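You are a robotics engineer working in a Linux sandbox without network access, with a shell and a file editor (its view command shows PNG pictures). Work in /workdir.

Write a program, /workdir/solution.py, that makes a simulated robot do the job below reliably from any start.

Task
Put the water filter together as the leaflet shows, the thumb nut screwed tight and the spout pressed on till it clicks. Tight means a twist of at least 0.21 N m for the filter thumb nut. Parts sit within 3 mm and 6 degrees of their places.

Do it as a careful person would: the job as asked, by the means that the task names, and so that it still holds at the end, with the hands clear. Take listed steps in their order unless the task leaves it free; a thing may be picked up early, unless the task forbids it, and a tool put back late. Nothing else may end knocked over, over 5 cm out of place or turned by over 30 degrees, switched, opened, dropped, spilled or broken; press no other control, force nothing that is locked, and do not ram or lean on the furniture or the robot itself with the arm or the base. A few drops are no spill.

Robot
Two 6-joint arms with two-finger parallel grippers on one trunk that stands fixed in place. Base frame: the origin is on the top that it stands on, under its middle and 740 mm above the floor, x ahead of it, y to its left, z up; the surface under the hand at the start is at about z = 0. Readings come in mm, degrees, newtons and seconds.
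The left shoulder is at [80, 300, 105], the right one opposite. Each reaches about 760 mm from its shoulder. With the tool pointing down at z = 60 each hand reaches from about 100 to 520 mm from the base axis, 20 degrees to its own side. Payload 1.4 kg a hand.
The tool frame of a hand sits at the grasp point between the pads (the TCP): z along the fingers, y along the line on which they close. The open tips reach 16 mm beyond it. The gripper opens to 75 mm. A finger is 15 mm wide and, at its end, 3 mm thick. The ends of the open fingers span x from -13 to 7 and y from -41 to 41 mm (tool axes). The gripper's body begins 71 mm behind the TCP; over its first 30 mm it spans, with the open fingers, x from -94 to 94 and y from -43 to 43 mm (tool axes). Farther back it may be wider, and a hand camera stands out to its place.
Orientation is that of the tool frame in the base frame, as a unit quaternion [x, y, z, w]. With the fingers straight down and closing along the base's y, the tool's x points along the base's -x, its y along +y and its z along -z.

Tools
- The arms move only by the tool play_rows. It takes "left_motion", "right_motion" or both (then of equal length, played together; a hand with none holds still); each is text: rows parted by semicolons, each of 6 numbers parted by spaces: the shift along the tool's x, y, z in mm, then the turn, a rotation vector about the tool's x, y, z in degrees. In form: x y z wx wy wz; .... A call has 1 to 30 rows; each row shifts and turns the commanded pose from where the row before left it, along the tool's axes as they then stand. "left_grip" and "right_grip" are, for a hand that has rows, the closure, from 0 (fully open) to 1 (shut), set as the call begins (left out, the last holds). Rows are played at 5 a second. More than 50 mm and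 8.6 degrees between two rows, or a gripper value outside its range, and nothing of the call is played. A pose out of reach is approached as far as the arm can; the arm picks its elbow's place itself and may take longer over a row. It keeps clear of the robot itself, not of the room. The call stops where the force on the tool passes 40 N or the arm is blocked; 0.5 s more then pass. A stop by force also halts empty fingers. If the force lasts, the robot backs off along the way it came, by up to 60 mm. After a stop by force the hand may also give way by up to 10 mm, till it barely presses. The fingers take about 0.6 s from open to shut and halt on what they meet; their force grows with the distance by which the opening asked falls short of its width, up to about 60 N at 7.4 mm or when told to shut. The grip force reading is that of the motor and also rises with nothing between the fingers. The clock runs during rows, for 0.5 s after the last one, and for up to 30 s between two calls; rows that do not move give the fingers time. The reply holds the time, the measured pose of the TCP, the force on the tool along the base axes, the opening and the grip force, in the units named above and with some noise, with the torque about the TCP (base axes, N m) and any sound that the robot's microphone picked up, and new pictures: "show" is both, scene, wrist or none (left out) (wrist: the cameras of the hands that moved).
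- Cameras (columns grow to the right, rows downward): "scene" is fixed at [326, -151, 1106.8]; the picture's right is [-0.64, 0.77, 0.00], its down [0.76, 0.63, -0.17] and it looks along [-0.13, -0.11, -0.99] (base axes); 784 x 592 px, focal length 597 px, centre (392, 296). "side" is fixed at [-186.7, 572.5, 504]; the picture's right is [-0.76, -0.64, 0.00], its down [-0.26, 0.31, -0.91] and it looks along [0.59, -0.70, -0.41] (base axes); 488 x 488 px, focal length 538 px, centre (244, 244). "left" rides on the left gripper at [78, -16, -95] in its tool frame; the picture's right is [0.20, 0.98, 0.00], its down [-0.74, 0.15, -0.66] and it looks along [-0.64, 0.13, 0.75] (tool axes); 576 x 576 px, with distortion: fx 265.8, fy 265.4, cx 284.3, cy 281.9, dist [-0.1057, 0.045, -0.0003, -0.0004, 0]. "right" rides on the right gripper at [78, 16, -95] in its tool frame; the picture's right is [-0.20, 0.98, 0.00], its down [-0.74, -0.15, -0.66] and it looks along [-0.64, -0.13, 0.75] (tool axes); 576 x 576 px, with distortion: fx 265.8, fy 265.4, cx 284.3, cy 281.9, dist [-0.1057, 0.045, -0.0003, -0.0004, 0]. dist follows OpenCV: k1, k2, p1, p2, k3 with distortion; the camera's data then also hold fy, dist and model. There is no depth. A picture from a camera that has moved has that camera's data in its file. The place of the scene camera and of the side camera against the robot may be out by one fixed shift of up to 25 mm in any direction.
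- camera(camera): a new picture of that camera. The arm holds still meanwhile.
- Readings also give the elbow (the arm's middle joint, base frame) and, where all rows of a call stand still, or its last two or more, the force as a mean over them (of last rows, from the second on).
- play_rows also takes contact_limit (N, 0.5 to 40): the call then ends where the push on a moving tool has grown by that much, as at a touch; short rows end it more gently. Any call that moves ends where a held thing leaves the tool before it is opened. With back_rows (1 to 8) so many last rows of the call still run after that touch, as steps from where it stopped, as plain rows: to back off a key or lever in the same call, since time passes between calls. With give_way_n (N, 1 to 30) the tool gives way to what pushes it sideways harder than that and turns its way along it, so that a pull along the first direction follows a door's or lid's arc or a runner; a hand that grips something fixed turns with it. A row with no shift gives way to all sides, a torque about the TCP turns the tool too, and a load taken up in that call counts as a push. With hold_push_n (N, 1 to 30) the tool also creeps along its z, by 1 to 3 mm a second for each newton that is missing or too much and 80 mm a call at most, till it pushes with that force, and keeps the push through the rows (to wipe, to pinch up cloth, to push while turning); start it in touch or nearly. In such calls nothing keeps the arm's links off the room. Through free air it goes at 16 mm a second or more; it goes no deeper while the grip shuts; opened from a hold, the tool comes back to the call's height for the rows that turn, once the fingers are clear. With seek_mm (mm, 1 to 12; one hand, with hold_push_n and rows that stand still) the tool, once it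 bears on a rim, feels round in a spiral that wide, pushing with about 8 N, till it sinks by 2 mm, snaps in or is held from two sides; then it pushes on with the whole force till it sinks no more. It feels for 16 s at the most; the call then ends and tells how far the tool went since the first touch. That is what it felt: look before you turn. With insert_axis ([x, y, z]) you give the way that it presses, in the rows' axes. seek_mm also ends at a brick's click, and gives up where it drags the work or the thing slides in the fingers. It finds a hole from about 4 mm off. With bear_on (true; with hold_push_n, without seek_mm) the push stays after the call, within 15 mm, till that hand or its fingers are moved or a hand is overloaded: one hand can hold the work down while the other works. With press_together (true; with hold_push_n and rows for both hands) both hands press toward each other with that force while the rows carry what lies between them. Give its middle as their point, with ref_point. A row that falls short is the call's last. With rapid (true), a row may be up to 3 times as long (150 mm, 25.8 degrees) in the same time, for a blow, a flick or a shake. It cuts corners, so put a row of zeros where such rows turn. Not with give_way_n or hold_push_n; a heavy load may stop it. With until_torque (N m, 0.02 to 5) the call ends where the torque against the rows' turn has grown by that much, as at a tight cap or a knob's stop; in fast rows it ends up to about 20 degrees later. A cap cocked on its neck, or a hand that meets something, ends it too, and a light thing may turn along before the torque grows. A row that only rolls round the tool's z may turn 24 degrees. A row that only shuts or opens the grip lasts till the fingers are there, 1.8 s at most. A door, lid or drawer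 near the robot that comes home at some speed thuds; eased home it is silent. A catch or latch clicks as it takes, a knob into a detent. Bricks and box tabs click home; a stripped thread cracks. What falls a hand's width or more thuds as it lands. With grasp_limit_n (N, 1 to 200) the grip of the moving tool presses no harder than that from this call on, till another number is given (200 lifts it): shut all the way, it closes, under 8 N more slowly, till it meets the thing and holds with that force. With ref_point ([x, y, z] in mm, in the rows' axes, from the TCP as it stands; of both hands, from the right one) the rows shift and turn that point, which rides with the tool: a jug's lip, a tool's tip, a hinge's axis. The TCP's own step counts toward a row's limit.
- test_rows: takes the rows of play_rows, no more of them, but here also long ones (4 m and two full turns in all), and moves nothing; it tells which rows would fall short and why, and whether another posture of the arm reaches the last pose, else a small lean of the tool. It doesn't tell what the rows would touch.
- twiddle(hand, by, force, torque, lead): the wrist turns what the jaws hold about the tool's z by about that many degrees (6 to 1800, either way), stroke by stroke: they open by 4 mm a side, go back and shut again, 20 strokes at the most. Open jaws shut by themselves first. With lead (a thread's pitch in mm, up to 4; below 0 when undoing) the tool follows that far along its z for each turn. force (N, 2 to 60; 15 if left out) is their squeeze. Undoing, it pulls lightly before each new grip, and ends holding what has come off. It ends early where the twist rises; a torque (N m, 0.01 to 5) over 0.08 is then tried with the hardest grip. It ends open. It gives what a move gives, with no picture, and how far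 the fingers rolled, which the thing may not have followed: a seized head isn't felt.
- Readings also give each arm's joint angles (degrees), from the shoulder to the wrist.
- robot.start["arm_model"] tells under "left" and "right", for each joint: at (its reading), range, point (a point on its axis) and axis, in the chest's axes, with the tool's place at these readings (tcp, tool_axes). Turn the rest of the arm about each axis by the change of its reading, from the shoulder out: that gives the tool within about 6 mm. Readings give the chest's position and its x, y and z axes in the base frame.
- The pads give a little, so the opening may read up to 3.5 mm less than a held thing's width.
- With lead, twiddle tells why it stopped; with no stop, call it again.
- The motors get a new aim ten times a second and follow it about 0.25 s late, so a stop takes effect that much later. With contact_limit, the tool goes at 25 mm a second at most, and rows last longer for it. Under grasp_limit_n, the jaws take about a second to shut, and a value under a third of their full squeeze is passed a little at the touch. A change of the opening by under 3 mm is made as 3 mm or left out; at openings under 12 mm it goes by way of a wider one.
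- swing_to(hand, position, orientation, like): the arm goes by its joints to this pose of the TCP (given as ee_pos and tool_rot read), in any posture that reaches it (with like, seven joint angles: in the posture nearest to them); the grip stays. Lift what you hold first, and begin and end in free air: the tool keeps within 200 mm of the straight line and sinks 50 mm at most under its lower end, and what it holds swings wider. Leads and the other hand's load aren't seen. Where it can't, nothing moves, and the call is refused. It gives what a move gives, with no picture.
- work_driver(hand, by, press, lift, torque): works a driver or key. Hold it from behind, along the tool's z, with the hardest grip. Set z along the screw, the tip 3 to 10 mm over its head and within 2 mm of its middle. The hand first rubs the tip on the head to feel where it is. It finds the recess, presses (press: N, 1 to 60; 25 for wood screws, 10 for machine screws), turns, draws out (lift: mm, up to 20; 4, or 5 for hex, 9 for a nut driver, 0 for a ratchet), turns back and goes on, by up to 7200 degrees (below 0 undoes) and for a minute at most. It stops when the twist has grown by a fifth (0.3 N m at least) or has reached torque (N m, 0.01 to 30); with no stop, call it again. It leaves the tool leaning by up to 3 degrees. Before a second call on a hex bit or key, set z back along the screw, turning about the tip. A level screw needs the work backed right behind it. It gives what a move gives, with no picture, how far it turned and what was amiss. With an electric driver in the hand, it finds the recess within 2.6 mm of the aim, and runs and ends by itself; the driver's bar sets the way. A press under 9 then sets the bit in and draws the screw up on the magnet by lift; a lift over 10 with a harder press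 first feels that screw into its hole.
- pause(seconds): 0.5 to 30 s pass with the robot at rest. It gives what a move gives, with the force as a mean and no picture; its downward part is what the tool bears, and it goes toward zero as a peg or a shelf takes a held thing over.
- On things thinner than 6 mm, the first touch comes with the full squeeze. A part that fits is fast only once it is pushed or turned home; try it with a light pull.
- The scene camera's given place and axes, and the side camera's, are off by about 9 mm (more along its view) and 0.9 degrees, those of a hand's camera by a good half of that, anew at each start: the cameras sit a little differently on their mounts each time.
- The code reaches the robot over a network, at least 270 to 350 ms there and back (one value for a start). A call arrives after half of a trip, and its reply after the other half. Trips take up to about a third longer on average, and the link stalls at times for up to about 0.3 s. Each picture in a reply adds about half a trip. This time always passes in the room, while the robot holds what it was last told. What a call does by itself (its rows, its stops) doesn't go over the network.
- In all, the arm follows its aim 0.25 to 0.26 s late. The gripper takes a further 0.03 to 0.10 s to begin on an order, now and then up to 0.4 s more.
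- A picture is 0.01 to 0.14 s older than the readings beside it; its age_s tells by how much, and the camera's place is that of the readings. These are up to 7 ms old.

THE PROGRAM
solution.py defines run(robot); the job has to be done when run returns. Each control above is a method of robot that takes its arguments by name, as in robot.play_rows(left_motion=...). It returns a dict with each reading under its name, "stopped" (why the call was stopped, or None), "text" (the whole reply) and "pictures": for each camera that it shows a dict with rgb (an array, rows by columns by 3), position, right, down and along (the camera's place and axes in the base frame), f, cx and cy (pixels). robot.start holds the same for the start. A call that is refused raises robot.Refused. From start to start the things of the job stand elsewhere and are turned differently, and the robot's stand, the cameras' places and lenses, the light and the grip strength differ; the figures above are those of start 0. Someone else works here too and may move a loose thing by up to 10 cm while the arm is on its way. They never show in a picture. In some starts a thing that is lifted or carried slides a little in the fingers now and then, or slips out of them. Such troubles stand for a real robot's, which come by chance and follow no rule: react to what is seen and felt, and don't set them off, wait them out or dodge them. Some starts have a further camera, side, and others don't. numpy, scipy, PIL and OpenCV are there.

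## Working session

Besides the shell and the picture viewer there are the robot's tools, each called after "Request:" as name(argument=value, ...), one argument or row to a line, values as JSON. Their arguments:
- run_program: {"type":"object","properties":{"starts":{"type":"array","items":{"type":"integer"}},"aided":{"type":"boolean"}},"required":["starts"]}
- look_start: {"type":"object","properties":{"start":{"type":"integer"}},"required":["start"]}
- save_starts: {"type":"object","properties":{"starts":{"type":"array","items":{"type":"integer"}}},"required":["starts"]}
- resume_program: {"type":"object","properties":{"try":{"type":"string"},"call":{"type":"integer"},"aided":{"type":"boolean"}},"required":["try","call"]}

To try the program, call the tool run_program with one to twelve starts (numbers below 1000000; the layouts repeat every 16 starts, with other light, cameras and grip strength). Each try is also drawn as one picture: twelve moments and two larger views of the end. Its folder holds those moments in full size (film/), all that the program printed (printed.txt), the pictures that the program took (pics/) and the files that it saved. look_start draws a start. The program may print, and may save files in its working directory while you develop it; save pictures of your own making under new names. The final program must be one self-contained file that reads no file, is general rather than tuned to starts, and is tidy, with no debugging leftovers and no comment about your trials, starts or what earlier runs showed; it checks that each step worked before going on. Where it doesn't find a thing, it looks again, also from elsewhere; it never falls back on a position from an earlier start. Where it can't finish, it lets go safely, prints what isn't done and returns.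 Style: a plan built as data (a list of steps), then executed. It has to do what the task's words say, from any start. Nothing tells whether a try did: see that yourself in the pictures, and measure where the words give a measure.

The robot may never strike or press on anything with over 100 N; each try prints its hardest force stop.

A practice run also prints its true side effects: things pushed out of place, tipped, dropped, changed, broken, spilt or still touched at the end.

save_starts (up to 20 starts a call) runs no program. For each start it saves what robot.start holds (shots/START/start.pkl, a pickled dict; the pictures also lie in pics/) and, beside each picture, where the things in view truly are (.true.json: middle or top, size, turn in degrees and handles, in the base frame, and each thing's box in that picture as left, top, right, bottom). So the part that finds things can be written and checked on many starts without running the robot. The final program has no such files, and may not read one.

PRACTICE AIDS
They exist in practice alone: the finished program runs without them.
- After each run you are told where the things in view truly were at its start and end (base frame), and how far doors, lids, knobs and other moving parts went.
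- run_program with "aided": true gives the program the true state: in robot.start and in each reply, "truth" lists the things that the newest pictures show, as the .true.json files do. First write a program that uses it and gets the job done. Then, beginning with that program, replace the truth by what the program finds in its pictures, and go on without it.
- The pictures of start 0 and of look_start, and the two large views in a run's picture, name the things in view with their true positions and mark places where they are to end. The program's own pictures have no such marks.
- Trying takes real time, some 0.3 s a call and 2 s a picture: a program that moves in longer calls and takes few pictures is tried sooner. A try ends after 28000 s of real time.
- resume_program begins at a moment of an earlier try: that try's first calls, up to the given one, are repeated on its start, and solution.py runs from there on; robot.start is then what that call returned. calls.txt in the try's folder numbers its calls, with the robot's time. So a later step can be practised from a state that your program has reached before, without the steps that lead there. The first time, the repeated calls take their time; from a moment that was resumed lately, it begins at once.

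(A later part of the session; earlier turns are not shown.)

```bash
cd /workdir && ls && diff -r src old/src_ctx13b; wc -l src/*.py; cat mk.sh mkfinal.py
```

```text
D.pkl
D3_0.5.pkl
D3_1.0.pkl
D3_1.5.pkl
D3_1.6.pkl
D3_2.2.pkl
b3.py
bund.py
bund2.py
cams.pkl
crop.py
dbg.py
dev.py
dims.py
disc_cases.pkl
e1.py
e2.py
ed.py
errm.py
exp1.py
exp2.py
exp3.py
f1.py
fing.pkl
fing.py
fing2.pkl
fing2.py
fingm.py
h1.py
j2.py
j3.py
j4.py
j5.py
j6.py
j7.py
jt.py
k1.py
k2.py
kin.py
lint.py
log.txt
m2.py
mk.sh
mkfinal.py
mock.py
mock2.py
mont.py
off.py
old
pics
poses.pkl
r1.py
replay.py
rp.py
runs
shots
solution.py
src
start0
sub.py
t1.py
t10.py
t11.py
t12.py
t13.py
t14.py
t15.py
t16.py
t17.py
t18.py
t19.py
t2.py
t20.py
t21.py
t22.pkl
t22.py
t23.py
t24.py
t25.py
t26.py
t27.py
t28.py
t29.py
t3.py
t30.py
t30a.pkl
t30b.pkl
t31.py
t32.py
t33.py
t34.py
t35.py
t36.py
t37.py
t38.py
t39.py
t4.py
t40.py
t41.py
t42.py
t43.py
t44.py
t45.py
t46.py
t47.py
t48.py
t49.py
t5.py
t50.py
t51.py
t52.py
t53.py
t54.py
t55.py
t56.py
t57.py
t58.py
t59.py
t6.py
t60.py
t61.py
t62.py
t63.py
t63n.py
t64.py
t65.py
t66.py
t67.py
t68.py
t69.py
t7.py
t70.py
t71.py
t72.py
t73.py
t74.py
t75.py
t8.py
t80.py
t81.py
t82.py
t83.py
t84.py
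t85.py
t86.py
t87.py
t88.py
t9.py
v
x1.py
x10.py
x2.py
x3.py
x4.py
x5.py
x6.py
x7.py
x8.py
x9.py
xe.py
xf.py
xg.py
xh.py
xr.py
xs.py
zoom.py
diff -r src/f_arm.py old/src_ctx13b/f_arm.py
166d165
<         A first row takes up the bands, so that the joints start together.
177,181c176,178
<             if not commands and BRACE[0]:
<                 lacking = sense * (start + self.bias - self.command) + 0.85 * self.band(q)
<                 commands.append(self.command + sense * np.maximum(lacking, 0.0))
<             commands.append(self.bias + np.where(sense, q + sense * (self.band(q) + self.errors[2]), start))
<         commands, pace = np.clip(commands, Kinematics.LOW + 0.3, Kinematics.HIGH - 0.3), 2.8 if options.get("rapid") else 1.0
---
>             lead = np.where(sense, q + sense * (self.band(q) + self.errors[2]), start)
>             commands.append(np.clip(lead + self.bias, Kinematics.LOW + 0.3, Kinematics.HIGH - 0.3))
>         pace = 2.8 if options.get("rapid") else 1.0
diff -r src/h_job.py old/src_ctx13b/h_job.py
224c224
<     def watch(self, knocked=False):
---
>     def watch(self):
232c232
<             self.seek_in_hand(view, held, knocked)
---
>             self.seek_in_hand(view, held)
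253,257c253,254
<     def seek_in_hand(self, view, held, knocked):
<         """Search for the held part where it may have moved to in the fingers; keep that place if it fits much better.
< 
<         A spout that has slid looks much like one that has swung; it swings only when its foot is knocked.
<         """
---
>     def seek_in_hand(self, view, held):
>         """Search for the held part where it may have moved to in the fingers; keep that place if it fits much better."""
262,263d258
<         if knocked and thing.kind == "spout":
<             angles, rates = np.arange(-13.5, 14.0, 1.5), (0.02, 0.02, 0.0)
300c295
<         arm.glide(arm.trimmed(self.over(z, aside), thing.local.origin, yaw=2.5), BRACE[1], **options)
---
>         arm.glide(arm.trimmed(self.over(z, aside), thing.local.origin), 8.0, **options)
359c354
<         if seen > self.watch(knocked=True) and thing.kind not in FAINT and not arm.dazzled():
---
>         if seen > self.watch() and thing.kind not in FAINT and not arm.dazzled():
381c376
<                 self.watch(knocked=True)
---
>                 self.watch()
   151 src/a_geom.py
    63 src/b_belief.py
   121 src/c_view.py
   210 src/d_shapes.py
   234 src/e_sight.py
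   236 src/f_arm.py
   338 src/g_cell.py
   714 src/h_job.py
    48 src/i_plan.py
  2115 total
#!/bin/bash
cd /workdir && cat src/*.py dbg.py $1 > solution.py && python3 -c "import ast;ast.parse(open('solution.py').read())"
import glob,re,ast,io,tokenize,sys
HEAD='''"""Put the water filter together: stack its parts on the rod, screw the thumb nut tight, press the spout on.

Things are found by laying models of their edges onto the pictures. One joint estimate holds their
places together with the errors of the arms and cameras, so that each look at a part and its pin
corrects the hand as well. PLAN, at the end, lists the steps; each checks its own result.
"""

'''
parts=[]
for f in sorted(glob.glob('/workdir/src/*.py')):
    parts.append('\n'.join(l for l in open(f).read().split('\n') if not re.match(r'\s*note(_offset)?\(',l)).strip('\n'))
s=HEAD+'\n\n\n'.join(parts)+'\n'
s=s.replace("            merit, arm, hold, share = max(choices","            _, arm, hold, share = max(choices")
assert 'note(' not in s and 'note_offset' not in s
ref=ast.dump(ast.parse(s));W=124;changed=[]
def wrap_once(s,skip):
    lines=s.split('\n');stack=[];cands={};prev=None
    for t in tokenize.generate_tokens(io.StringIO(s).readline):
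        r=t.start[0]-1
        if r<len(lines) and len(lines[r])>W and stack and prev and prev.end[0]==t.start[0] and t.type!=tokenize.NL and t.string not in ')]}':
            binary=prev.type in(tokenize.NAME,tokenize.NUMBER,tokenize.STRING) and prev.string not in('in','if','else') or prev.string in ')]'
            cost=0 if t.string=='for' else 1 if prev.string==',' else {'if':.5,'else':1,'or':1,'and':1.5,'+':2,'-':2}.get(t.string) if binary else None
            ind=stack[-1][1]
            if cost is not None and prev.end[1]<=W and ind+len(lines[r])-t.start[1]<=W and t.start[1]>ind+8:
                cands.setdefault(r,[]).append((len(stack)*3+cost-t.start[1]/200,t.start[1],ind))
        if t.type==tokenize.OP and t.string in '([{': stack.append(t.end)
        elif t.type==tokenize.OP and t.string in ')]}': stack.pop()
        prev=t
    for r in sorted(cands,reverse=True):
        _,c,ind=min(cands[r]);lines[r:r+1]=[lines[r][:c].rstrip(),' '*ind+lines[r][c:]];changed.append('\n'.join(lines[r:r+2]))
    return '\n'.join(lines)
s=wrap_once(s,())
assert ast.dump(ast.parse(s))==ref
if '-v' in sys.argv: print(*changed[::-1],sep='\n')
print(*['LONG '+l for l in s.split('\n') if len(l)>W],sep='\n')
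open('/workdir/solution.py','w').write(s)
print(len(s.split('\n')),'lines; longest',max(map(len,s.split('\n'))))
```

```bash
cd /workdir && cat src/h_job.py
```

```text
# ---------------------------------------------------------------- holds

class Grip:
    """How a kind of part is held: `holds` are poses of the tool in the part's axes, best first."""

    def __init__(self, width, spare, force, holds):
        self.width, self.open, self.force, self.holds = width, min(width + spare, OPEN), force, holds


def pinch(axes, point, depth=11.0):
    """The tool's pose with a point between the pads, `depth` beyond the TCP."""
    return Pose(axes, np.asarray(point, float) - axes @ [(depth - 15.0) / 2.0, 0.0, depth])


def round_grip(width, force, z, leans, depth=11.0):
    return Grip(width, 16.0, force, [pinch(attitude(0.0, lean), [0.0, 0.0, z], depth) for lean in leans])


def ring_holds(leans, depth=13.0):
    return [pinch(turn(EY, -lean) @ attitude(yaw, 0.0), [-26.0, 0.0, 2.0], depth) for lean in leans for yaw in (90.0, -90.0)]


def spout_holds(leans, yaws=(0.0, 180.0), z=94.0):
    return [pinch(attitude(yaw, lean), [0.0, 0.0, z]) for lean in leans for yaw in yaws]


def grip_for(thing):
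    return (FALLEN_GRIPS if thing.fallen else GRIPS)[thing.kind]


GRIPS = {
    "ring": Grip(4.0, 9.0, 15.0, ring_holds((25.0, 33.0, 42.0))),
    "disc": round_grip(44.0, 36.0, 4.2, (16.0, 24.0, 32.0, 40.0), 13.5),
    "sleeve": round_grip(55.5, 15.0, 85.0, (34.0, 42.0, 26.0, 50.0)),
    "lid": round_grip(59.0, 40.0, 11.0, (14.0, 22.0, 30.0, 38.0)),
    "nut": round_grip(31.0, 40.0, 12.0, (12.0, 20.0, 28.0, 36.0)),
    "spout": Grip(7.4, 20.0, 45.0, spout_holds((18.0, 26.0, 34.0, 42.0))),
    **{name + " cartridge": round_grip(44.0, 30.0, 20.0, (16.0, 24.0, 32.0, 40.0)) for name in ("carbon", "resin", "mineral")},
}
SIDE_LEANS = (56.0, -48.0, 68.0, -62.0, 85.0, -80.0, 105.0, -105.0)
FALLEN_GRIPS = {
    **{kind: round_grip(grip.width, grip.force, 0.6 * SHAPES[kind].height, SIDE_LEANS) if SHAPES[kind].postures else grip
       for kind, grip in GRIPS.items()},
    "ring": Grip(4.0, 9.0, 15.0, ring_holds((25.0, 33.0)) + ring_holds((18.0, 6.0), 14.5)),
    "spout": Grip(7.4, 16.0, 45.0, spout_holds(SIDE_LEANS, (90.0, -90.0), 54.0)),
}
WIDE = ("ring", "sleeve")
ROD_TOP, ROD_SHOULDER = 164.0, 134.0
NIPPLE_TOP, SPOUT_SEAT = 39.0, 26.0
NUT_START, NUT_SEAT = 159.3, 152.0
SLACKS = {"sleeve": 4.0, "lid": 4.0, "nut": 3.8, "spout": 4.0}
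TWIST = 0.31
PROBES = ((0.0, 0.0), (0.0, 0.0), (1.6, 0.0), (1.6, 180.0), (1.6, 90.0), (1.6, -90.0), (3.2, 0.0), (3.2, 180.0))


# ---------------------------------------------------------------- the job

class Job:
    """The steps of the work. Each checks its result and raises Trouble where that is wanting."""

    def __init__(self, cell):
        self.cell = cell
        self.base = next(thing for thing in cell.unseen + cell.things if thing.kind == "base")
        self.arm, self.source, self.taken, self.setbacks = cell.arms[0], None, None, 0
        self.fitted, self.idle_twists, self.shunned = [], [], []

    def part(self, kind):
        """The next part of a kind, searched for if need be."""
        loose = [thing for thing in self.cell.all(kind) if thing not in self.fitted]
        loose.sort(key=lambda thing: thing.standing() * (1e4 * (thing.parent is None) + 1e4 * thing.doubted
                                                         + np.linalg.norm(thing.pose.origin - self.base.pose.origin)))
        thing = (loose + [thing for thing in self.cell.unseen if thing.kind == kind])[0]
        self.cell.hunt(thing)
        self.cell.hunt(self.base)
        return thing

    # -- choosing

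    def spins(self, arm, hold, poses):
        """(cost, poses) for a round part turned about its axis; at best the hand leans outward, or comes from above."""
        toward = poses[0].axes[:, 2] if poses[0].toppled() else poses[0].origin - arm.stand
        yaw = bearing(toward) - bearing(hold.axes[:, 2])
        return [(abs(aside) / 30.0, [pose * Pose(righted(pose.axes).T @ turn(EZ, yaw + aside)) for pose in poses])
                for aside in sorted(np.arange(-120.0, 121.0, 10.0), key=abs)]

    def sources(self, thing, pose, arm, hold):
        return [(0.0, [pose])] if thing.shape.turned else self.spins(arm, hold, [pose])

    def targets(self, thing, arm, hold):
        if thing.kind == "spout":
            return [(abs(off) / 60.0, [self.base.pose * Pose(turn(EZ, off), [NIPPLE, 0.0, z]) for z in (NIPPLE_TOP + 20.0, SPOUT_SEAT)])
                    for off in sorted(np.arange(-170.0, 181.0, 10.0), key=abs)]
        return self.spins(arm, hold, [self.base.pose * Pose(None, z * EZ) for z in (ROD_TOP + 20.0, ROD_TOP - 8.0)])

    def stance(self, thing, arm, hold, options):
        """The merit of the best of some (cost, poses of a part) for a hold, and its first pose."""
        cell, grip, best = self.cell, grip_for(thing), (-np.inf, None)
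        for cost, poses in options:
            if best[0] > 8.0 - cost:
                break
            merit = min(8.0, *(cell.ease(arm, pose * hold) for pose in poses))
            if merit > -3.0:
                merit = min(merit, 4.0 + 8.0 * min(cell.clearance(arm, pose * hold, gap, [thing])
                                                   for pose in poses for gap in (grip.open, grip.width)))
            if any(np.linalg.norm((poses[0] * hold).minus(pose)) < 20.0 for pose in self.shunned):
                merit = min(merit, 1.0)
            best = max(best, (merit - cost * (merit > 0.0) * min(merit, 8.0) / 8.0, poses[0]), key=lambda pair: pair[0])
        return best

    def choose(self, thing, start, end=None):
        """The best (merit, arm, tool's pose in the part's axes) to take a part from a pose to another, or to its pin."""
        choices = []
        for arm, (rank, hold) in product(self.cell.arms, enumerate(grip_for(thing).holds)):
            merit, pose = self.stance(thing, arm, hold, self.sources(thing, start, arm, hold))
            if merit > -3.0:
                options = self.sources(thing, end, arm, hold) if end else self.targets(thing, arm, hold)
                merit = min(merit, self.stance(thing, arm, hold, options)[0])
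            choices.append((merit * (1.0 - (merit > 0.0) * min(rank, 8) / 16.0), arm, start.inverse() * pose * hold))
        note("choose", thing.kind, np.array([c[0] for c in choices]))
        return max(choices, key=lambda choice: choice[0])

    def spots(self, thing):
        """Free poses on and between the trays in which a part could be set down as it lies, nearest first."""
        cell, middle = self.cell, thing.middle()
        sides = sorted(tray.pose.origin[1] for tray in cell.all("tray"))
        places = cell.places(thing, np.mgrid[220.0:341.0:40.0, sides[0]:sides[1] + 1.0:40.0, :1.0].reshape(3, -1).T)
        balls = thing_balls(thing)
        foot = Pose(None, at_height(middle, np.min(balls[:, 2] - balls[:, 3]) - 1.0))
        for place, yaw in product(sorted(places, key=lambda place: np.linalg.norm(place - middle)),
                                  (0.0, 60.0, -60.0, 120.0, -120.0, 180.0) if thing.pose.toppled() else (0.0,)):
            move = Pose(turn(EZ, yaw), place) * foot.inverse()
            if all(np.min(room_to(other, move(balls[:, :3])) - balls[:, 3]) > 25.0 * (other.kind not in ("tray", "ribs"))
                   for other in cell.things if other is not thing):
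                yield move * thing.pose

    # -- picking

    def balk(self, pose, why):
        """Give up a grasp; the next attempt prefers another pose of the tool."""
        self.shunned.append(pose)
        raise Mishap(why)

    def approach(self, thing, arm, grasp):
        """Bring the open fingers round a part by sight."""
        cell, self.arm = self.cell, arm
        top = np.max(thing.pose(thing.shape.pieces[:, :3])[:, 2])
        clear = top - (thing.pose * grasp)([0.0, 0.0, 16.0])[2]
        for lift, move in ((clear + 45.0, cell.travel), (clear + 8.0, Arm.glide)):
            goal = thing.pose * grasp
            move(arm, cell.raised(arm, goal, goal.origin[2] + lift), grip=grip_for(thing).open)
            cell.look(arm)
            if not thing.found and not thing.parent and not thing.doubted:
                cell.look(arm)
            shifted, turned = np.linalg.norm((thing.pose * grasp).minus(goal).reshape(2, 3), axis=1)
            if thing.doubted or self.base.doubted and thing.parent or shifted > 12.0 or turned > 15.0:
                self.balk(goal, "the %s does not show where it was" % thing.kind)
        goal = thing.pose * grasp
        arm.settle(goal, TIPS, 1.7, 0.8 if thing.pose.toppled() else 6.0)
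        note("at", arm.pose.minus(goal))
        if np.linalg.norm(arm.pose(TIPS) - goal(TIPS)) > 8.0:
            self.balk(goal, "something keeps the fingers from the %s" % thing.kind)

    def seize(self, thing, grasp):
        """Shut the fingers; they centre the part and square it up between them."""
        arm, grip = self.arm, grip_for(thing)
        arm.grip(0.0, rows=8, grasp_limit_n=grip.force)
        note("gap", arm.gap)
        if not max(grip.width - 5.0, 0.8) < arm.gap < grip.width + 3.5:
            if not thing.parent:
                self.lose(thing)
            self.balk(arm.pose, "the fingers did not get the %s" % thing.kind)
        self.source, self.taken, self.setbacks = thing.pose, arm.pose, 0
        pinched = thing.pose(grasp(TIPS))
        centred = pinched - arm.pose.inverse()(pinched)[1] * arm.pose.axes[:, 1]
        yaw = arm.pose.minus(thing.pose * grasp)[5] * (thing.shape.turned or thing.pose.toppled())
        thing.put(Pose(turn(EZ, yaw), centred) * Pose(None, -pinched) * thing.pose, np.zeros(6), arm)
        thing.loosen([0.7, 0.4, 0.6, 1.0, 1.0, 1.0] if thing.kind in FAINT else [1.0, 0.6, 0.8, 2.0, 3.0, 2.0], TIPS)
        arm.held = thing

    def take(self, thing, arm, grasp):
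        self.approach(thing, arm, grasp)
        self.seize(thing, grasp)
        arm.heard = arm.other.heard = ""
        if not self.threaded(thing):
            self.cell.rise(arm, arm.pose.origin[2] + 45.0)
        self.watch()
        note("in hand", thing.local.minus(grasp.inverse()), np.degrees(thing.pose.axes[:2, 2]))

    def pick(self, thing):
        """Take a part so that it can be fitted; where no hand can do that, first lay it elsewhere."""
        for last in (False, False, True):
            if (thing.kind == "spout" or thing.fallen) and not thing.parent:
                for swing in (55.0, -55.0):
                    self.cell.inspect(thing.middle(), swing)
                self.cell.hunt(thing)
            merit, arm, grasp = self.choose(thing, thing.pose)
            if last or merit > (0.0 if thing.fallen else -3.0) or thing.parent or not self.relay(thing):
                break
            self.cell.hunt(thing)
        if merit < -3.0:
            raise Trouble("no hand can get at the %s" % thing.kind)
        self.take(thing, arm, grasp)

    def relay(self, thing):
        """Move a part to where a hand can take it to its pin; tell whether there was such a place."""
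        for spot in self.spots(thing) if self.choose(thing, thing.pose, thing.pose)[0] > 0.0 else ():
            merit, arm, grasp = self.choose(thing, thing.pose, spot)
            if merit > 0.0 and self.choose(thing, spot)[0] > 2.5:
                self.take(thing, arm, grasp)
                hold = thing.local.inverse()
                self.set_down(self.stance(thing, arm, hold, self.sources(thing, spot, arm, hold))[1] * hold)
                return True
        return False

    def holding(self):
        return self.arm.held and self.arm.gap > max(grip_for(self.arm.held).width - 9.0, 0.8)

    def askew(self):
        """Whether the held part has swung far round between the pads."""
        thing = self.arm.held
        swung = self.source.inverse() * self.taken * thing.local
        return swung.axes[2, 2] < np.cos(np.radians(45.0 if thing.kind == "spout" else 15.0))

    def watch(self, knocked=False):
        """Look, allowing for the held part to have moved in the fingers; tell whether it shows."""
        arm, thing = self.arm, self.arm.held
        thing.loosen(np.array([0.5, 0.2, 0.5, 0.4, 1.5, 0.4]) * (0.4 if thing.kind in FAINT else 1.0), TIPS)
        held, view = thing.local, self.cell.look(arm)
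        if not self.holding():
            raise Mishap("the %s has slipped out" % thing.kind)
        if not thing.found or thing.match < (0.6 if thing.kind == "nut" else 0.7):
            self.seek_in_hand(view, held, knocked)
        if self.askew():
            raise Mishap("the %s has turned in the fingers" % thing.kind)
        return thing.found

    def slid_pose(self, view, held, angles, rates):
        """The likeliest pose of a part that has moved between the pads from where it was `held`.

        `rates` are the costs of a millimetre down, of one across, and of any swing at all.
        """
        arm, thing, offers = self.arm, self.arm.held, []
        down = unit(arm.pose.axes[2] * [-1.0, 0.0, -1.0])
        slides = np.mgrid[-12:max(13.0, 0.22 * thing.shape.height):1.5, -12:13:1.5].reshape(2, -1).T
        for angle in angles:
            swung = Pose(turn(EY, angle), TIPS) * Pose(None, -TIPS) * held
            axes, origins = arm.pose.axes @ swung.axes, arm.pose(swung.origin + slides @ [down, np.cross(down, EY)])
            costs = np.linalg.norm(slides * rates[:2], axis=1) + rates[2] * (angle != 0.0) + 0.001 * abs(angle)
            scores = likeness([view], thing.shape, axes, origins, 0.4, 108 if thing.kind in FAINT else 72) - costs
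            offers.append((scores.max(), Pose(axes, origins[np.argmax(scores)])))
        return max(offers, key=lambda offer: offer[0])[1]

    def seek_in_hand(self, view, held, knocked):
        """Search for the held part where it may have moved to in the fingers; keep that place if it fits much better.

        A spout that has slid looks much like one that has swung; it swings only when its foot is knocked.
        """
        arm, thing, belief = self.arm, self.arm.held, self.cell.belief
        before, cover, found, match = thing.local, belief.cover.copy(), thing.found, thing.match
        angles = np.arange(-15.0, 16.0, 5.0) if found else np.arange(-75.0, 76.0, 5.0)
        rates, swing = ((0.002, 0.015, 0.045), 1.0) if thing.kind in FAINT else ((0.004, 0.004, 0.0), 3.0)
        if knocked and thing.kind == "spout":
            angles, rates = np.arange(-13.5, 14.0, 1.5), (0.02, 0.02, 0.0)
        thing.put(self.slid_pose(view, held, angles, rates), [1.5, 0.6, 1.5, 1.2, swing, 1.2], arm)
        absorb(belief, view, [thing], self.cell.things)
        note("slid?", thing.found, "%.2f -> %.2f" % (match, thing.match), thing.local.minus(before))
        needed = max(0.72, match + 0.25) if thing.kind in FAINT else max(0.62, match + 0.1)
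        if thing.match < needed + 0.002 * np.linalg.norm(thing.local.minus(before)[3:]):
            thing.local, belief.cover, thing.found, thing.match = before, cover, found, match

    # -- placing

    def axis(self, thing):
        """Where on the base a part goes, and the height of the pin that it goes onto."""
< truncated lines 275-426 >
...   self.set_down(goal)

    def return_sleeve(self):
        """Stand the sleeve down again: once it has moved in the fingers it shows too faintly to be led by sight."""
        arm = self.arm
        self.lift_off()
        pose = self.slid_pose(self.cell.look(arm), arm.held.local, np.arange(-45.0, 46.0, 3.0), (0.001, 0.001, 0.0))
        arm.held.put(pose, np.ones(6), arm)
        note("sleeve is", (self.source.inverse() * self.taken * arm.held.local).minus(Pose()))
        self.put_back()

    def set_down(self, goal):
        cell, arm = self.cell, self.arm
        cell.travel(arm, cell.raised(arm, goal, goal.origin[2] + 45.0))
        arm.glide(goal, 8.0, free=0.0)
        self.lose(self.let_go())
        cell.rise(arm)

    def lift_off(self):
        """Raise the held part clear of its pin, if it is near that."""
        thing = self.arm.held
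        if self.astride(thing) < 40.0:
            bottom = thing.pose(thing.shape.pieces[:, :3])[:, 2].min()
            self.cell.rise(self.arm, self.arm.pose.origin[2] + self.axis(thing)[1] + 20.0 - bottom)

    def sleeved(self, swing):
        """Look whether the sleeve is on: it mirrors the white base, so the black cartridge looks pale behind it."""
        self.cell.hunt(self.base)
        view = self.cell.inspect(self.base.pose(70.0 * EZ), swing, self.arm)
        if not view or not self.base.found:
            return False
        front = bearing(view.eye.origin - self.base.pose.origin)
        side = np.array([22.0 * heading(front + a) + z * EZ for a in range(-40, 41, 10) for z in (-6.0, 0.0, 6.0, 11.0)])
        black, white = (view.brightness(self.cell.all(name + " cartridge")[0].middle() + side) for name in ("carbon", "mineral"))
        note("veil %.2f" % (black / white), view.eye.origin - self.base.pose.origin)
        return black > 0.64 * white

    def seated(self, thing, seat):
        """Look whether a part lies at its height on its pin, and not caught above it."""
        cell, arm, (x, top) = self.cell, self.arm, self.axis(thing)
        self.expect(thing, seat)
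        cell.rise(arm, 210.0)
        views = [cell.look(arm)]
        if thing.kind == "sleeve" and not any(map(self.sleeved, (0.0, 50.0, -50.0))):
            self.lose(thing)
            raise Mishap("the sleeve is not round the cartridges")
        for swing, hand in ((50.0, arm), (-50.0, arm), (0.0, arm.other)):
            if not thing.found:
                cell.hunt(self.base)
                views += filter(None, [cell.inspect(thing.middle(), swing, hand)])
        note("seat", thing.found, "%.2f" % thing.match, self.offset(thing))
        if not thing.found:
            play = 3.0 if thing.kind in WIDE else 0.7
            places = self.base.pose(np.mgrid[-2:3, -2:3, seat:top + 2.0].reshape(3, -1).T * [play, play, 1.0] + x * EX)
            scores = likeness(views, thing.shape, thing.pose.axes, places, 0.0, 90)
            note("scan", scores.max(), self.base.pose.inverse()(places[np.argmax(scores)]))
            if scores.max() < 0.3:
                self.lose(thing)
                raise Mishap("the %s is not on its pin" % thing.kind)
            thing.put(Pose(thing.pose.axes, places[np.argmax(scores)]), [1.0, 1.0, 1.0, 2.0, 2.0, 2.0 * thing.shape.turned], self.base)
        return abs(self.offset(thing)[2] - seat) < 3.0 and self.astride(thing) < 3.5

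    # -- the steps

    def survey(self):
        cell = self.cell
        for arm in cell.arms:
            cell.rise(arm)
            cell.park(arm)
        cell.overview()
        for thing in [thing for thing in cell.things + cell.unseen if thing.kind in ON_TABLE]:
            cell.hunt(thing)
        for tray in cell.all("tray"):
            matches = [tray.match for swing in (0.0, 60.0, -60.0) if cell.inspect(tray.pose.origin, swing)]
            if not tray.confirmed or max(matches, default=0.0) < 0.72:
                tray.doubt()
                raise Mishap("a tray does not show from close by")
        for thing in list(cell.unseen):
            cell.hunt(thing)
        cell.inspect(self.base.pose([20.0, 0.0, 40.0]))

    def thread(self, kind, seat):
        """Put a part onto its pin and see it down to its seat."""
        thing = self.arm.held or self.part(kind)
        if thing.parent is not self.base or not self.seated(thing, seat):
            if not self.arm.held:
                self.pick(thing)
            slack = SLACKS.get(kind, 6.0)
            if not self.threaded(thing):
                self.carry()
                self.enter(max(self.axis(thing)[1] - 9.0, seat - 2.0), slack)
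            end = seat + 3.0 if kind in ("nut", "spout") else self.lowest(seat + 1.0)
            for z in (ROD_SHOULDER - 10.0, end) if end < ROD_SHOULDER - 14.0 else (end,):
                self.slide(z, slack)
            if not self.seated(self.let_go(), seat):
                raise Mishap("the %s does not sit in its place" % kind)
        self.fitted.append(thing)

    def on_nut(self, arm, lean, angle):
        nut = self.cell.all("nut")[0]
        return pinch(attitude(bearing(self.base.pose.origin - arm.stand) + angle, lean), self.base.pose([0.0, 0.0, nut.local.origin[2] + 12.0]))

    def sweep(self):
        """The arm, its lean, and the angles between which it can turn the nut."""
        self.cell.hunt(self.base)
        choices = []
        for arm, lean in product(self.cell.arms, (12.0, 17.0, 23.0, 30.0, 38.0, 46.0)):
            ends = [next((a for a in sense * np.arange(0.0, 100.0, 4.0) if self.cell.ease(arm, self.on_nut(arm, lean, a + 4.0 * sense)) < 3.0),
                         sense * 100.0) for sense in (1.0, -1.0)]
            choices.append((ends[0] - ends[1] - 2.0 * lean, arm, lean, *ends))
        _, arm, lean, high, low = max(choices, key=lambda choice: choice[0])
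        if high - low < 40.0:
            raise Trouble("no hand can turn the nut")
        return arm, lean, high, low

    def wind_back(self, arm, lean, angle):
        """Take the open fingers round the nut to an angle, and centre them on it by sight."""
        nut, grip = self.cell.all("nut")[0], GRIPS["nut"]
        if arm is self.arm and np.linalg.norm(arm.pose(TIPS) - nut.pose([0.0, 0.0, 12.0])) < 9.0:
            now = wrap(bearing(-arm.pose.axes[:, 0]) - bearing(self.base.pose.origin - arm.stand))
            angles = np.r_[np.linspace(now, angle, int(abs(angle - now) / 17.0) + 2)[1:-1], angle - 5.0, angle - 1.5, angle]
            arm.follow([arm.aim(self.on_nut(arm, lean, a)) for a in angles], rapid=True, free=0.0)
        else:
            self.approach(nut, arm, nut.pose.inverse() * self.on_nut(arm, lean, angle))
        nut.loosen([0.1, 0.1, 0.5, 0.1, 0.1, 0.0])
        self.base.loosen(lying(0.8, 2.0))
        self.cell.look(arm)
        miss = np.linalg.norm(arm.pose(TIPS) - self.on_nut(arm, lean, angle)(TIPS))
        note("nut", nut.found, nut.local.origin, "miss %.1f" % miss, "base", self.base.pose.origin[:2], "%.1f" % bearing(self.base.pose.axes[:, 0]))
        if self.base.doubted or miss > (grip.open - grip.width) / 2.0:
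            raise Mishap("the nut is not between the fingers")
        if miss > 1.2:
            arm.glide(arm.trimmed(self.on_nut(arm, lean, angle), TIPS))

    def wind(self, arm, lean, angles, push, **options):
        """Turn the gripped nut through some angles, bearing down on it; gives the twist that is read."""
        whole = arm.follow([arm.bearing_down(arm.aim(self.on_nut(arm, lean, a)), push) for a in angles], rest=2, free=0.0, **options)
        note("wind", "%.0f" % angles[-1], "T %.2f" % arm.torque[2], "F", arm.force, "gap", arm.gap, "off", self.base.pose.inverse()(arm.pose(TIPS)))
        if arm.gap < GRIPS["nut"].width - 6.0:
            raise Mishap("the nut has left the fingers")
        return arm.torque[2] if whole else np.inf

    def idle(self):
        """The twist that is read while the nut runs free: the wrist's own friction."""
        return np.median(self.idle_twists or [0.1])

    def run_down(self):
        """Turn the nut with a light grip, stroke by stroke, till it is about to bear on the lid."""
        nut = self.cell.all("nut")[0]
        if nut.parent is not self.base:
            self.thread("nut", NUT_START)
        elif not nut.found and not self.seated(nut, nut.local.origin[2]):
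            raise Mishap("the nut is not where it was on the rod")
        arm, lean, high, low = self.sweep()
        note("sweep", arm.name, lean, high, low)
        angles = np.linspace(high, low, int((high - low) / 15.0) + 2)[1:]
        for _ in range(int(4000.0 / (high - low))):
            self.wind_back(arm, lean, high)
            left = nut.local.origin[2] - NUT_SEAT
            if left < 1.2:
                return
            twist = self.wind(arm, lean, angles, 1.5, wait=3, grip=0.0, grasp_limit_n=12.0, rapid=True, until_torque=0.25)
            arm.grip(GRIPS["nut"].open, rows=2)
            if left < 2.5 and twist > self.idle() + 0.1:
                return
            self.idle_twists.append(min(twist, 0.2))
        raise Trouble("the nut does not go down")

    def tighten(self):
        """Turn the nut on in small steps till the twist is well over what is asked; bearing down keeps the base still."""
        (arm, lean, high, low), push = self.sweep(), 12.0
        for _ in range(int(1000.0 / (high - low)) + 1):
            self.wind_back(arm, lean, high)
            arm.grip(0.0, grasp_limit_n=45.0)
            angle, twist, stiff = high, 0.0, 0.0
            while angle > low + 6.0 and twist < TWIST and stiff < 60.0:
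                step = min(24.0 if twist < 0.15 and angle < high else 12.0, angle - low)
                angle -= step
                twist = self.wind(arm, lean, angle + step * np.array([0.6, 0.2, 0.0]), push) - self.idle()
                stiff = stiff + step if twist >= 0.15 else 0.0
            self.wind(arm, lean, [angle + 1.0], 0.0)
            arm.grip(GRIPS["nut"].open)
            if twist >= TWIST or stiff >= 60.0 and twist >= TWIST - 0.04:
                print("The thumb nut is tight: %.2f N m." % twist)
                self.cell.rise(arm)
                return
            push = min(push + 5.0 * (stiff >= 60.0), 22.0)
        raise Trouble("the nut does not get tight")

    def aim_spout(self):
        """Turn the spout on its nipple till a look shows it pointing about outward; end holding it there."""
        cell, spout = self.cell, self.cell.all("spout")[0]
        holds, turns = spout_holds((12.0, 6.0, 18.0, 26.0)), ((1.0, 0.0), (0.6, 4.0), (0.3, 5.0))
        for _ in range(7):
            cell.hunt(self.base)
            yaw, choices = bearing(spout.local.axes[:, 0]), []
            for arm, (rank, hold), (share, cost) in product(cell.arms, enumerate(holds), turns):
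                poses = [self.base.pose * Pose(turn(EZ, yaw * (1.0 - k)), spout.local.origin) for k in (0.0, share / 2.0, share)]
                merit = self.stance(spout, arm, hold, [(0.0, poses)])[0]
                if merit > -3.0:
                    choices.append((min(merit, 5.0) - 0.3 * rank * (merit > 0.0) - cost, arm, hold, share))
            if not choices:
                break
            merit, arm, hold, share = max(choices, key=lambda choice: choice[0])
            note("spout yaw %.1f" % yaw, arm.name, share, merit, bearing(hold.axes[:, 2]), np.degrees(np.arccos(-hold.axes[2, 2])))
            self.approach(spout, arm, hold)
            self.seize(spout, hold)
            self.watch()
            for _ in range(2):
                self.turn_spout(yaw * (1.0 - share))
            if share == 1.0 and abs(yaw) < 12.0:
                return
            if not self.seated(self.let_go(), SPOUT_SEAT + 1.0):
                raise Mishap("the spout has come off its nipple")
        raise Trouble("the spout cannot be turned outward")

    def turn_spout(self, yaw):
        arm, spout = self.arm, self.arm.held
        pose = self.base.pose.inverse() * spout.pose
        now = bearing(pose.axes[:, 0])
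        if abs(now - yaw) > 1.2:
            yaws = np.r_[np.linspace(now, yaw, int(abs(now - yaw) / 5.0) + 2)[1:], yaw]
            arm.follow([arm.aim(self.over(pose.origin[2], axes=self.base.pose.axes @ turn(EZ, a))) for a in yaws], free=0.0)
            self.base.loosen(lying(0.5, 0.7))
            self.watch()
        note("turned", self.offset(spout), "%.1f" % bearing((self.base.pose.inverse() * spout.pose).axes[:, 0]), np.degrees(spout.pose.axes[:2, 2]), arm.force)

    def clicked(self):
        return any("snap" in arm.heard for arm in self.cell.arms)

    def press_spout(self):
        """Press the spout down harder and harder till it clicks, and see that it points outward."""
        spout = self.cell.all("spout")[0]
        if self.arm.held:
            self.expect(self.let_go(), SPOUT_SEAT + 1.0)
        if spout.parent is not self.base:
            self.thread("spout", SPOUT_SEAT + 1.0)
        if not self.clicked():
            self.aim_spout()
            arm = self.arm
            rest = arm.q + arm.bias
            for force in np.arange(8.0, 45.0, 5.0):
                if not self.clicked() and arm.force[2] < 33.0:
                    arm.send(arm.spaced([arm.bearing_down(rest, force)]) + [arm.bearing_down(rest, force)] * 3)
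                    note("press", force, arm.force, arm.torque, self.offset(spout), arm.heard)
            arm.send(arm.spaced([rest]) + [rest])
            self.let_go()
        if not self.seated(spout, SPOUT_SEAT) or not self.clicked():
            raise Mishap("the spout has not clicked home")
        note("spout", spout.found, self.offset(spout), bearing(spout.local.axes[:, 0]))
        if abs(bearing(spout.local.axes[:, 0])) > 6.0:
            raise Trouble("the spout does not point outward")

    def withdraw(self):
        for arm in self.cell.arms:
            self.cell.park(arm)

    # -- when things go wrong

    def regroup(self):
        """Get the hand into free air after a mishap; a part that is held badly or has failed often is set down."""
        arm, thing = self.arm, self.arm.held
        self.setbacks += 1
        if thing and not self.holding():
            arm.held = None
            if self.astride(thing) < 20.0:
                self.expect(thing, self.offset(thing)[2])
            else:
                self.lose(thing)
        if not arm.held:
            arm.grip(min(arm.gap + 16.0, OPEN))
            self.cell.rise(arm)
            arm.grip(OPEN, rows=2)
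        elif self.askew() or self.setbacks > 2 and not self.threaded(thing):
            self.put_back()
        elif not self.threaded(thing):
            self.lift_off()
            self.cell.rise(arm)

    def leave_off(self):
        """Let go safely and take the hands out of the way."""
        if self.holding() and not self.threaded(self.arm.held):
            self.put_back()
        self.arm.grip(min(self.arm.gap + 16.0, OPEN))
        self.arm.held = None
        self.cell.rise(self.arm)
        self.withdraw()
```

```bash
cd /workdir && sed -n 272,430p src/h_job.py
```

```text
    def axis(self, thing):
        """Where on the base a part goes, and the height of the pin that it goes onto."""
        return (NIPPLE, NIPPLE_TOP) if thing.kind == "spout" else (0.0, ROD_TOP)

    def offset(self, thing):
        """A part's place, measured from the foot of its pin in the base's axes."""
        return self.base.pose.inverse()(thing.pose.origin) - self.axis(thing)[0] * EX

    def astride(self, thing):
        return np.linalg.norm(self.offset(thing)[:2])

    def threaded(self, thing):
        return (self.offset(thing)[2] < self.axis(thing)[1] - 2.0 and thing.pose.axes[2, 2] > np.cos(np.radians(14.0))
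                and self.astride(thing) < (20.0 if thing.kind in WIDE else 6.0))

    def over(self, z, aside=0.0, axes=None):
        """The tool's pose with the held part upright on its pin's axis, its foot at a height."""
        thing = self.arm.held
        place = self.base.pose([self.axis(thing)[0], 0.0, z]) + aside
        return Pose(righted(thing.pose.axes) if axes is None else axes, place) * thing.local.inverse()

    def lower(self, z, aside=0.0, **options):
        """Take the held part along its pin's axis; tell how far above that height it has stayed.

        A part that clicks home too soon, or hardly shows and bears on its pin too soon, has sunk in the fingers.
        """
        arm, thing, top = self.arm, self.arm.held, self.axis(self.arm.held)[1]
        arm.glide(arm.trimmed(self.over(z, aside), thing.local.origin, yaw=2.5), BRACE[1], **options)
        note_offset(self, arm, z)
        borne = self.offset(thing)[2] > max(z, top) + 3.5 and arm.force[2] > 4.5
        if thing.kind == "spout" and self.clicked():
            self.sunk_to(SPOUT_SEAT)
        elif borne and thing.match < 0.6 and thing.kind not in WIDE:
            self.sunk_to(top)
            raise Mishap("the %s has slid down in the fingers" % thing.kind)
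        return self.offset(thing)[2] - z

    def sunk_to(self, z):
        thing = self.arm.held
        thing.put(Pose(None, (z - self.offset(thing)[2]) * EZ) * thing.pose, [1.0, 0.6, 1.0, 1.2, 1.5, 1.2], self.arm)

    def carry(self):
        """Bring the held part over its pin, following the base if it has moved; if the hand hides it, look from aside."""
        cell, arm, thing, checked = self.cell, self.arm, self.arm.held, False
        for _ in range(4):
            cell.hunt(self.base)
            hold = thing.local.inverse()
            merit, pose = self.stance(thing, arm, hold, self.targets(thing, arm, hold))
            if merit < -3.0:
                self.put_back()
                raise Mishap("the %s cannot be fitted as it is held" % thing.kind)
            cell.travel(arm, pose * hold)
            self.watch()
            if (self.base.found or checked and not self.base.doubted) and self.astride(thing) < 12.0:
                return
            if not self.base.found and not self.base.doubted:
                checked = cell.inspect(self.base.pose([20.0, 0.0, 40.0]), 0.0, arm) and self.base.found
        raise Mishap("the base does not show under the %s" % thing.kind)

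    def feel_pin(self):
        """Rest the held part on its pin's tip, beside its bore, where pictures tell too roughly how low it hangs.

        That is so for the nut, which goes on by a few millimetres only, and for a spout that hardly shows.
        """
        arm, thing, top = self.arm, self.arm.held, self.axis(self.arm.held)[1]
        if thing.kind == "spout" and thing.match < 0.6:
            for height in np.arange(15.0, -2.0, -4.0):
                self.lower(top + height, 5.0 * self.base.pose.axes[:, 0], free=0.0)
        elif thing.kind == "nut":
            for height in (10.0, -6.0):
                self.lower(top + height, 5.0 * arm.pose.axes[:, 1], free=0.0)
            if abs(self.offset(thing)[2] - top) > 1.5:
                self.sunk_to(top)

    def enter(self, z, slack):
        """Centre the held part over its pin, lower it to a height, and see that it has gone on."""
        arm, thing, top = self.arm, self.arm.held, self.axis(self.arm.held)[1]
        self.feel_pin()
        self.lower(top + 8.0)
        seen = self.watch()
        if self.base.doubted or self.astride(thing) > 8.0:
            raise Mishap("the %s is no longer over its place" % thing.kind)
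        if self.astride(thing) > 0.7 or self.offset(thing)[2] > top + 9.0:
            arm.settle(self.over(top + 5.0), thing.local.origin, [0.9, 0.9, 4.0])
            note_offset(self, arm, "settled")
        down = self.slide(z, slack)
        if seen > self.watch(knocked=True) and thing.kind not in FAINT and not arm.dazzled():
            self.put_back()
            raise Mishap("the %s no longer shows in the fingers" % thing.kind)
        if down and self.threaded(thing):
            return
        if thing.kind == "nut" and thing.fallen:
            self.put_back()
            thing.pointing = -thing.pointing
            raise Mishap("the nut does not go on with this end first")
        self.lift_off()
        raise Mishap("the %s has missed its pin" % thing.kind)

    def slide(self, z, slack):
        """Lower the held part to within `slack` of a height, centring it where it catches; tell whether it got there."""
        thing = self.arm.held
        sight = bearing(thing.pose.origin - self.arm.camera.pose.origin)
        for k, (far, way) in enumerate(PROBES):
            if k > 1 and thing.kind == "sleeve" and self.offset(thing)[2] > 60.0:
                self.return_sleeve()
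                raise Mishap("the sleeve does not go over the cartridges")
            if k:
                self.lower(self.offset(thing)[2] + 6.0)
                self.watch(knocked=True)
            if z > self.offset(thing)[2] or self.lower(z, far * heading(sight + way), free=slack + 1.0) < slack:
                return True
        return False

    def lowest(self, seat):
        """The least height to which the hand can take the held part without meeting anything."""
        cell, arm, thing = self.cell, self.arm, self.arm.held
        for z in np.arange(seat, ROD_TOP - 9.0, 1.5):
            pose = self.over(z)
            if cell.ease(arm, pose) > 1.0 and cell.clearance(arm, pose, grip_for(thing).open, [thing]) > 2.0:
                return z
        return max(seat, ROD_TOP - 9.0)

    def let_go(self):
        arm, thing = self.arm, self.arm.held
        arm.grip(grip_for(thing).open)
        arm.held = None
        return thing

    def expect(self, thing, z):
        """Take a part just let go to rest on its pin at a height; draw the fingers out from under a spout's arch."""
        play = 1.5 if thing.kind in WIDE else 0.5
        pose = Pose(righted(thing.pose.axes), self.base.pose([self.axis(thing)[0], 0.0, z]))
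        tilt = 2.0 if thing.kind == "spout" else 0.7
        thing.put(pose, [play, play, 1.0, tilt, tilt, 2.0 * thing.shape.turned], self.base)
        hooked, thing.fallen = thing.fallen and thing.kind == "spout", False
        if hooked:
            self.arm.glide(self.arm.pose * Pose(None, -22.0 * EZ), 8.0)

    def lose(self, thing):
        """Take a part to have fallen somewhere near."""
        thing.pointing = at_height(thing.pose.axes[:, 2], 0.0)
        thing.put(Pose(righted(thing.pose.axes), at_height(thing.middle(), 0.0)), lying(15.0))
        thing.fallen, thing.home, thing.stray = True, thing.pose.origin, 250.0
        thing.doubt()
        self.fitted = [other for other in self.fitted if other is not thing]

    def put_back(self):
        """Set the held part down where it was taken from."""
        cell, arm, thing = self.cell, self.arm, self.arm.held
        self.lift_off()
        goal, middle = self.source * thing.local.inverse(), thing.shape.height / 2.0 * EZ
        if cell.ease(arm, goal) < 0.0 or self.askew() and thing.shape.height < 50.0:
            goal = Pose(self.taken.axes, self.source(middle) - self.taken.axes @ thing.local(middle))
        self.set_down(goal)

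    def return_sleeve(self):
        """Stand the sleeve down again: once it has moved in the fingers it shows too faintly to be led by sight."""
        arm = self.arm
```

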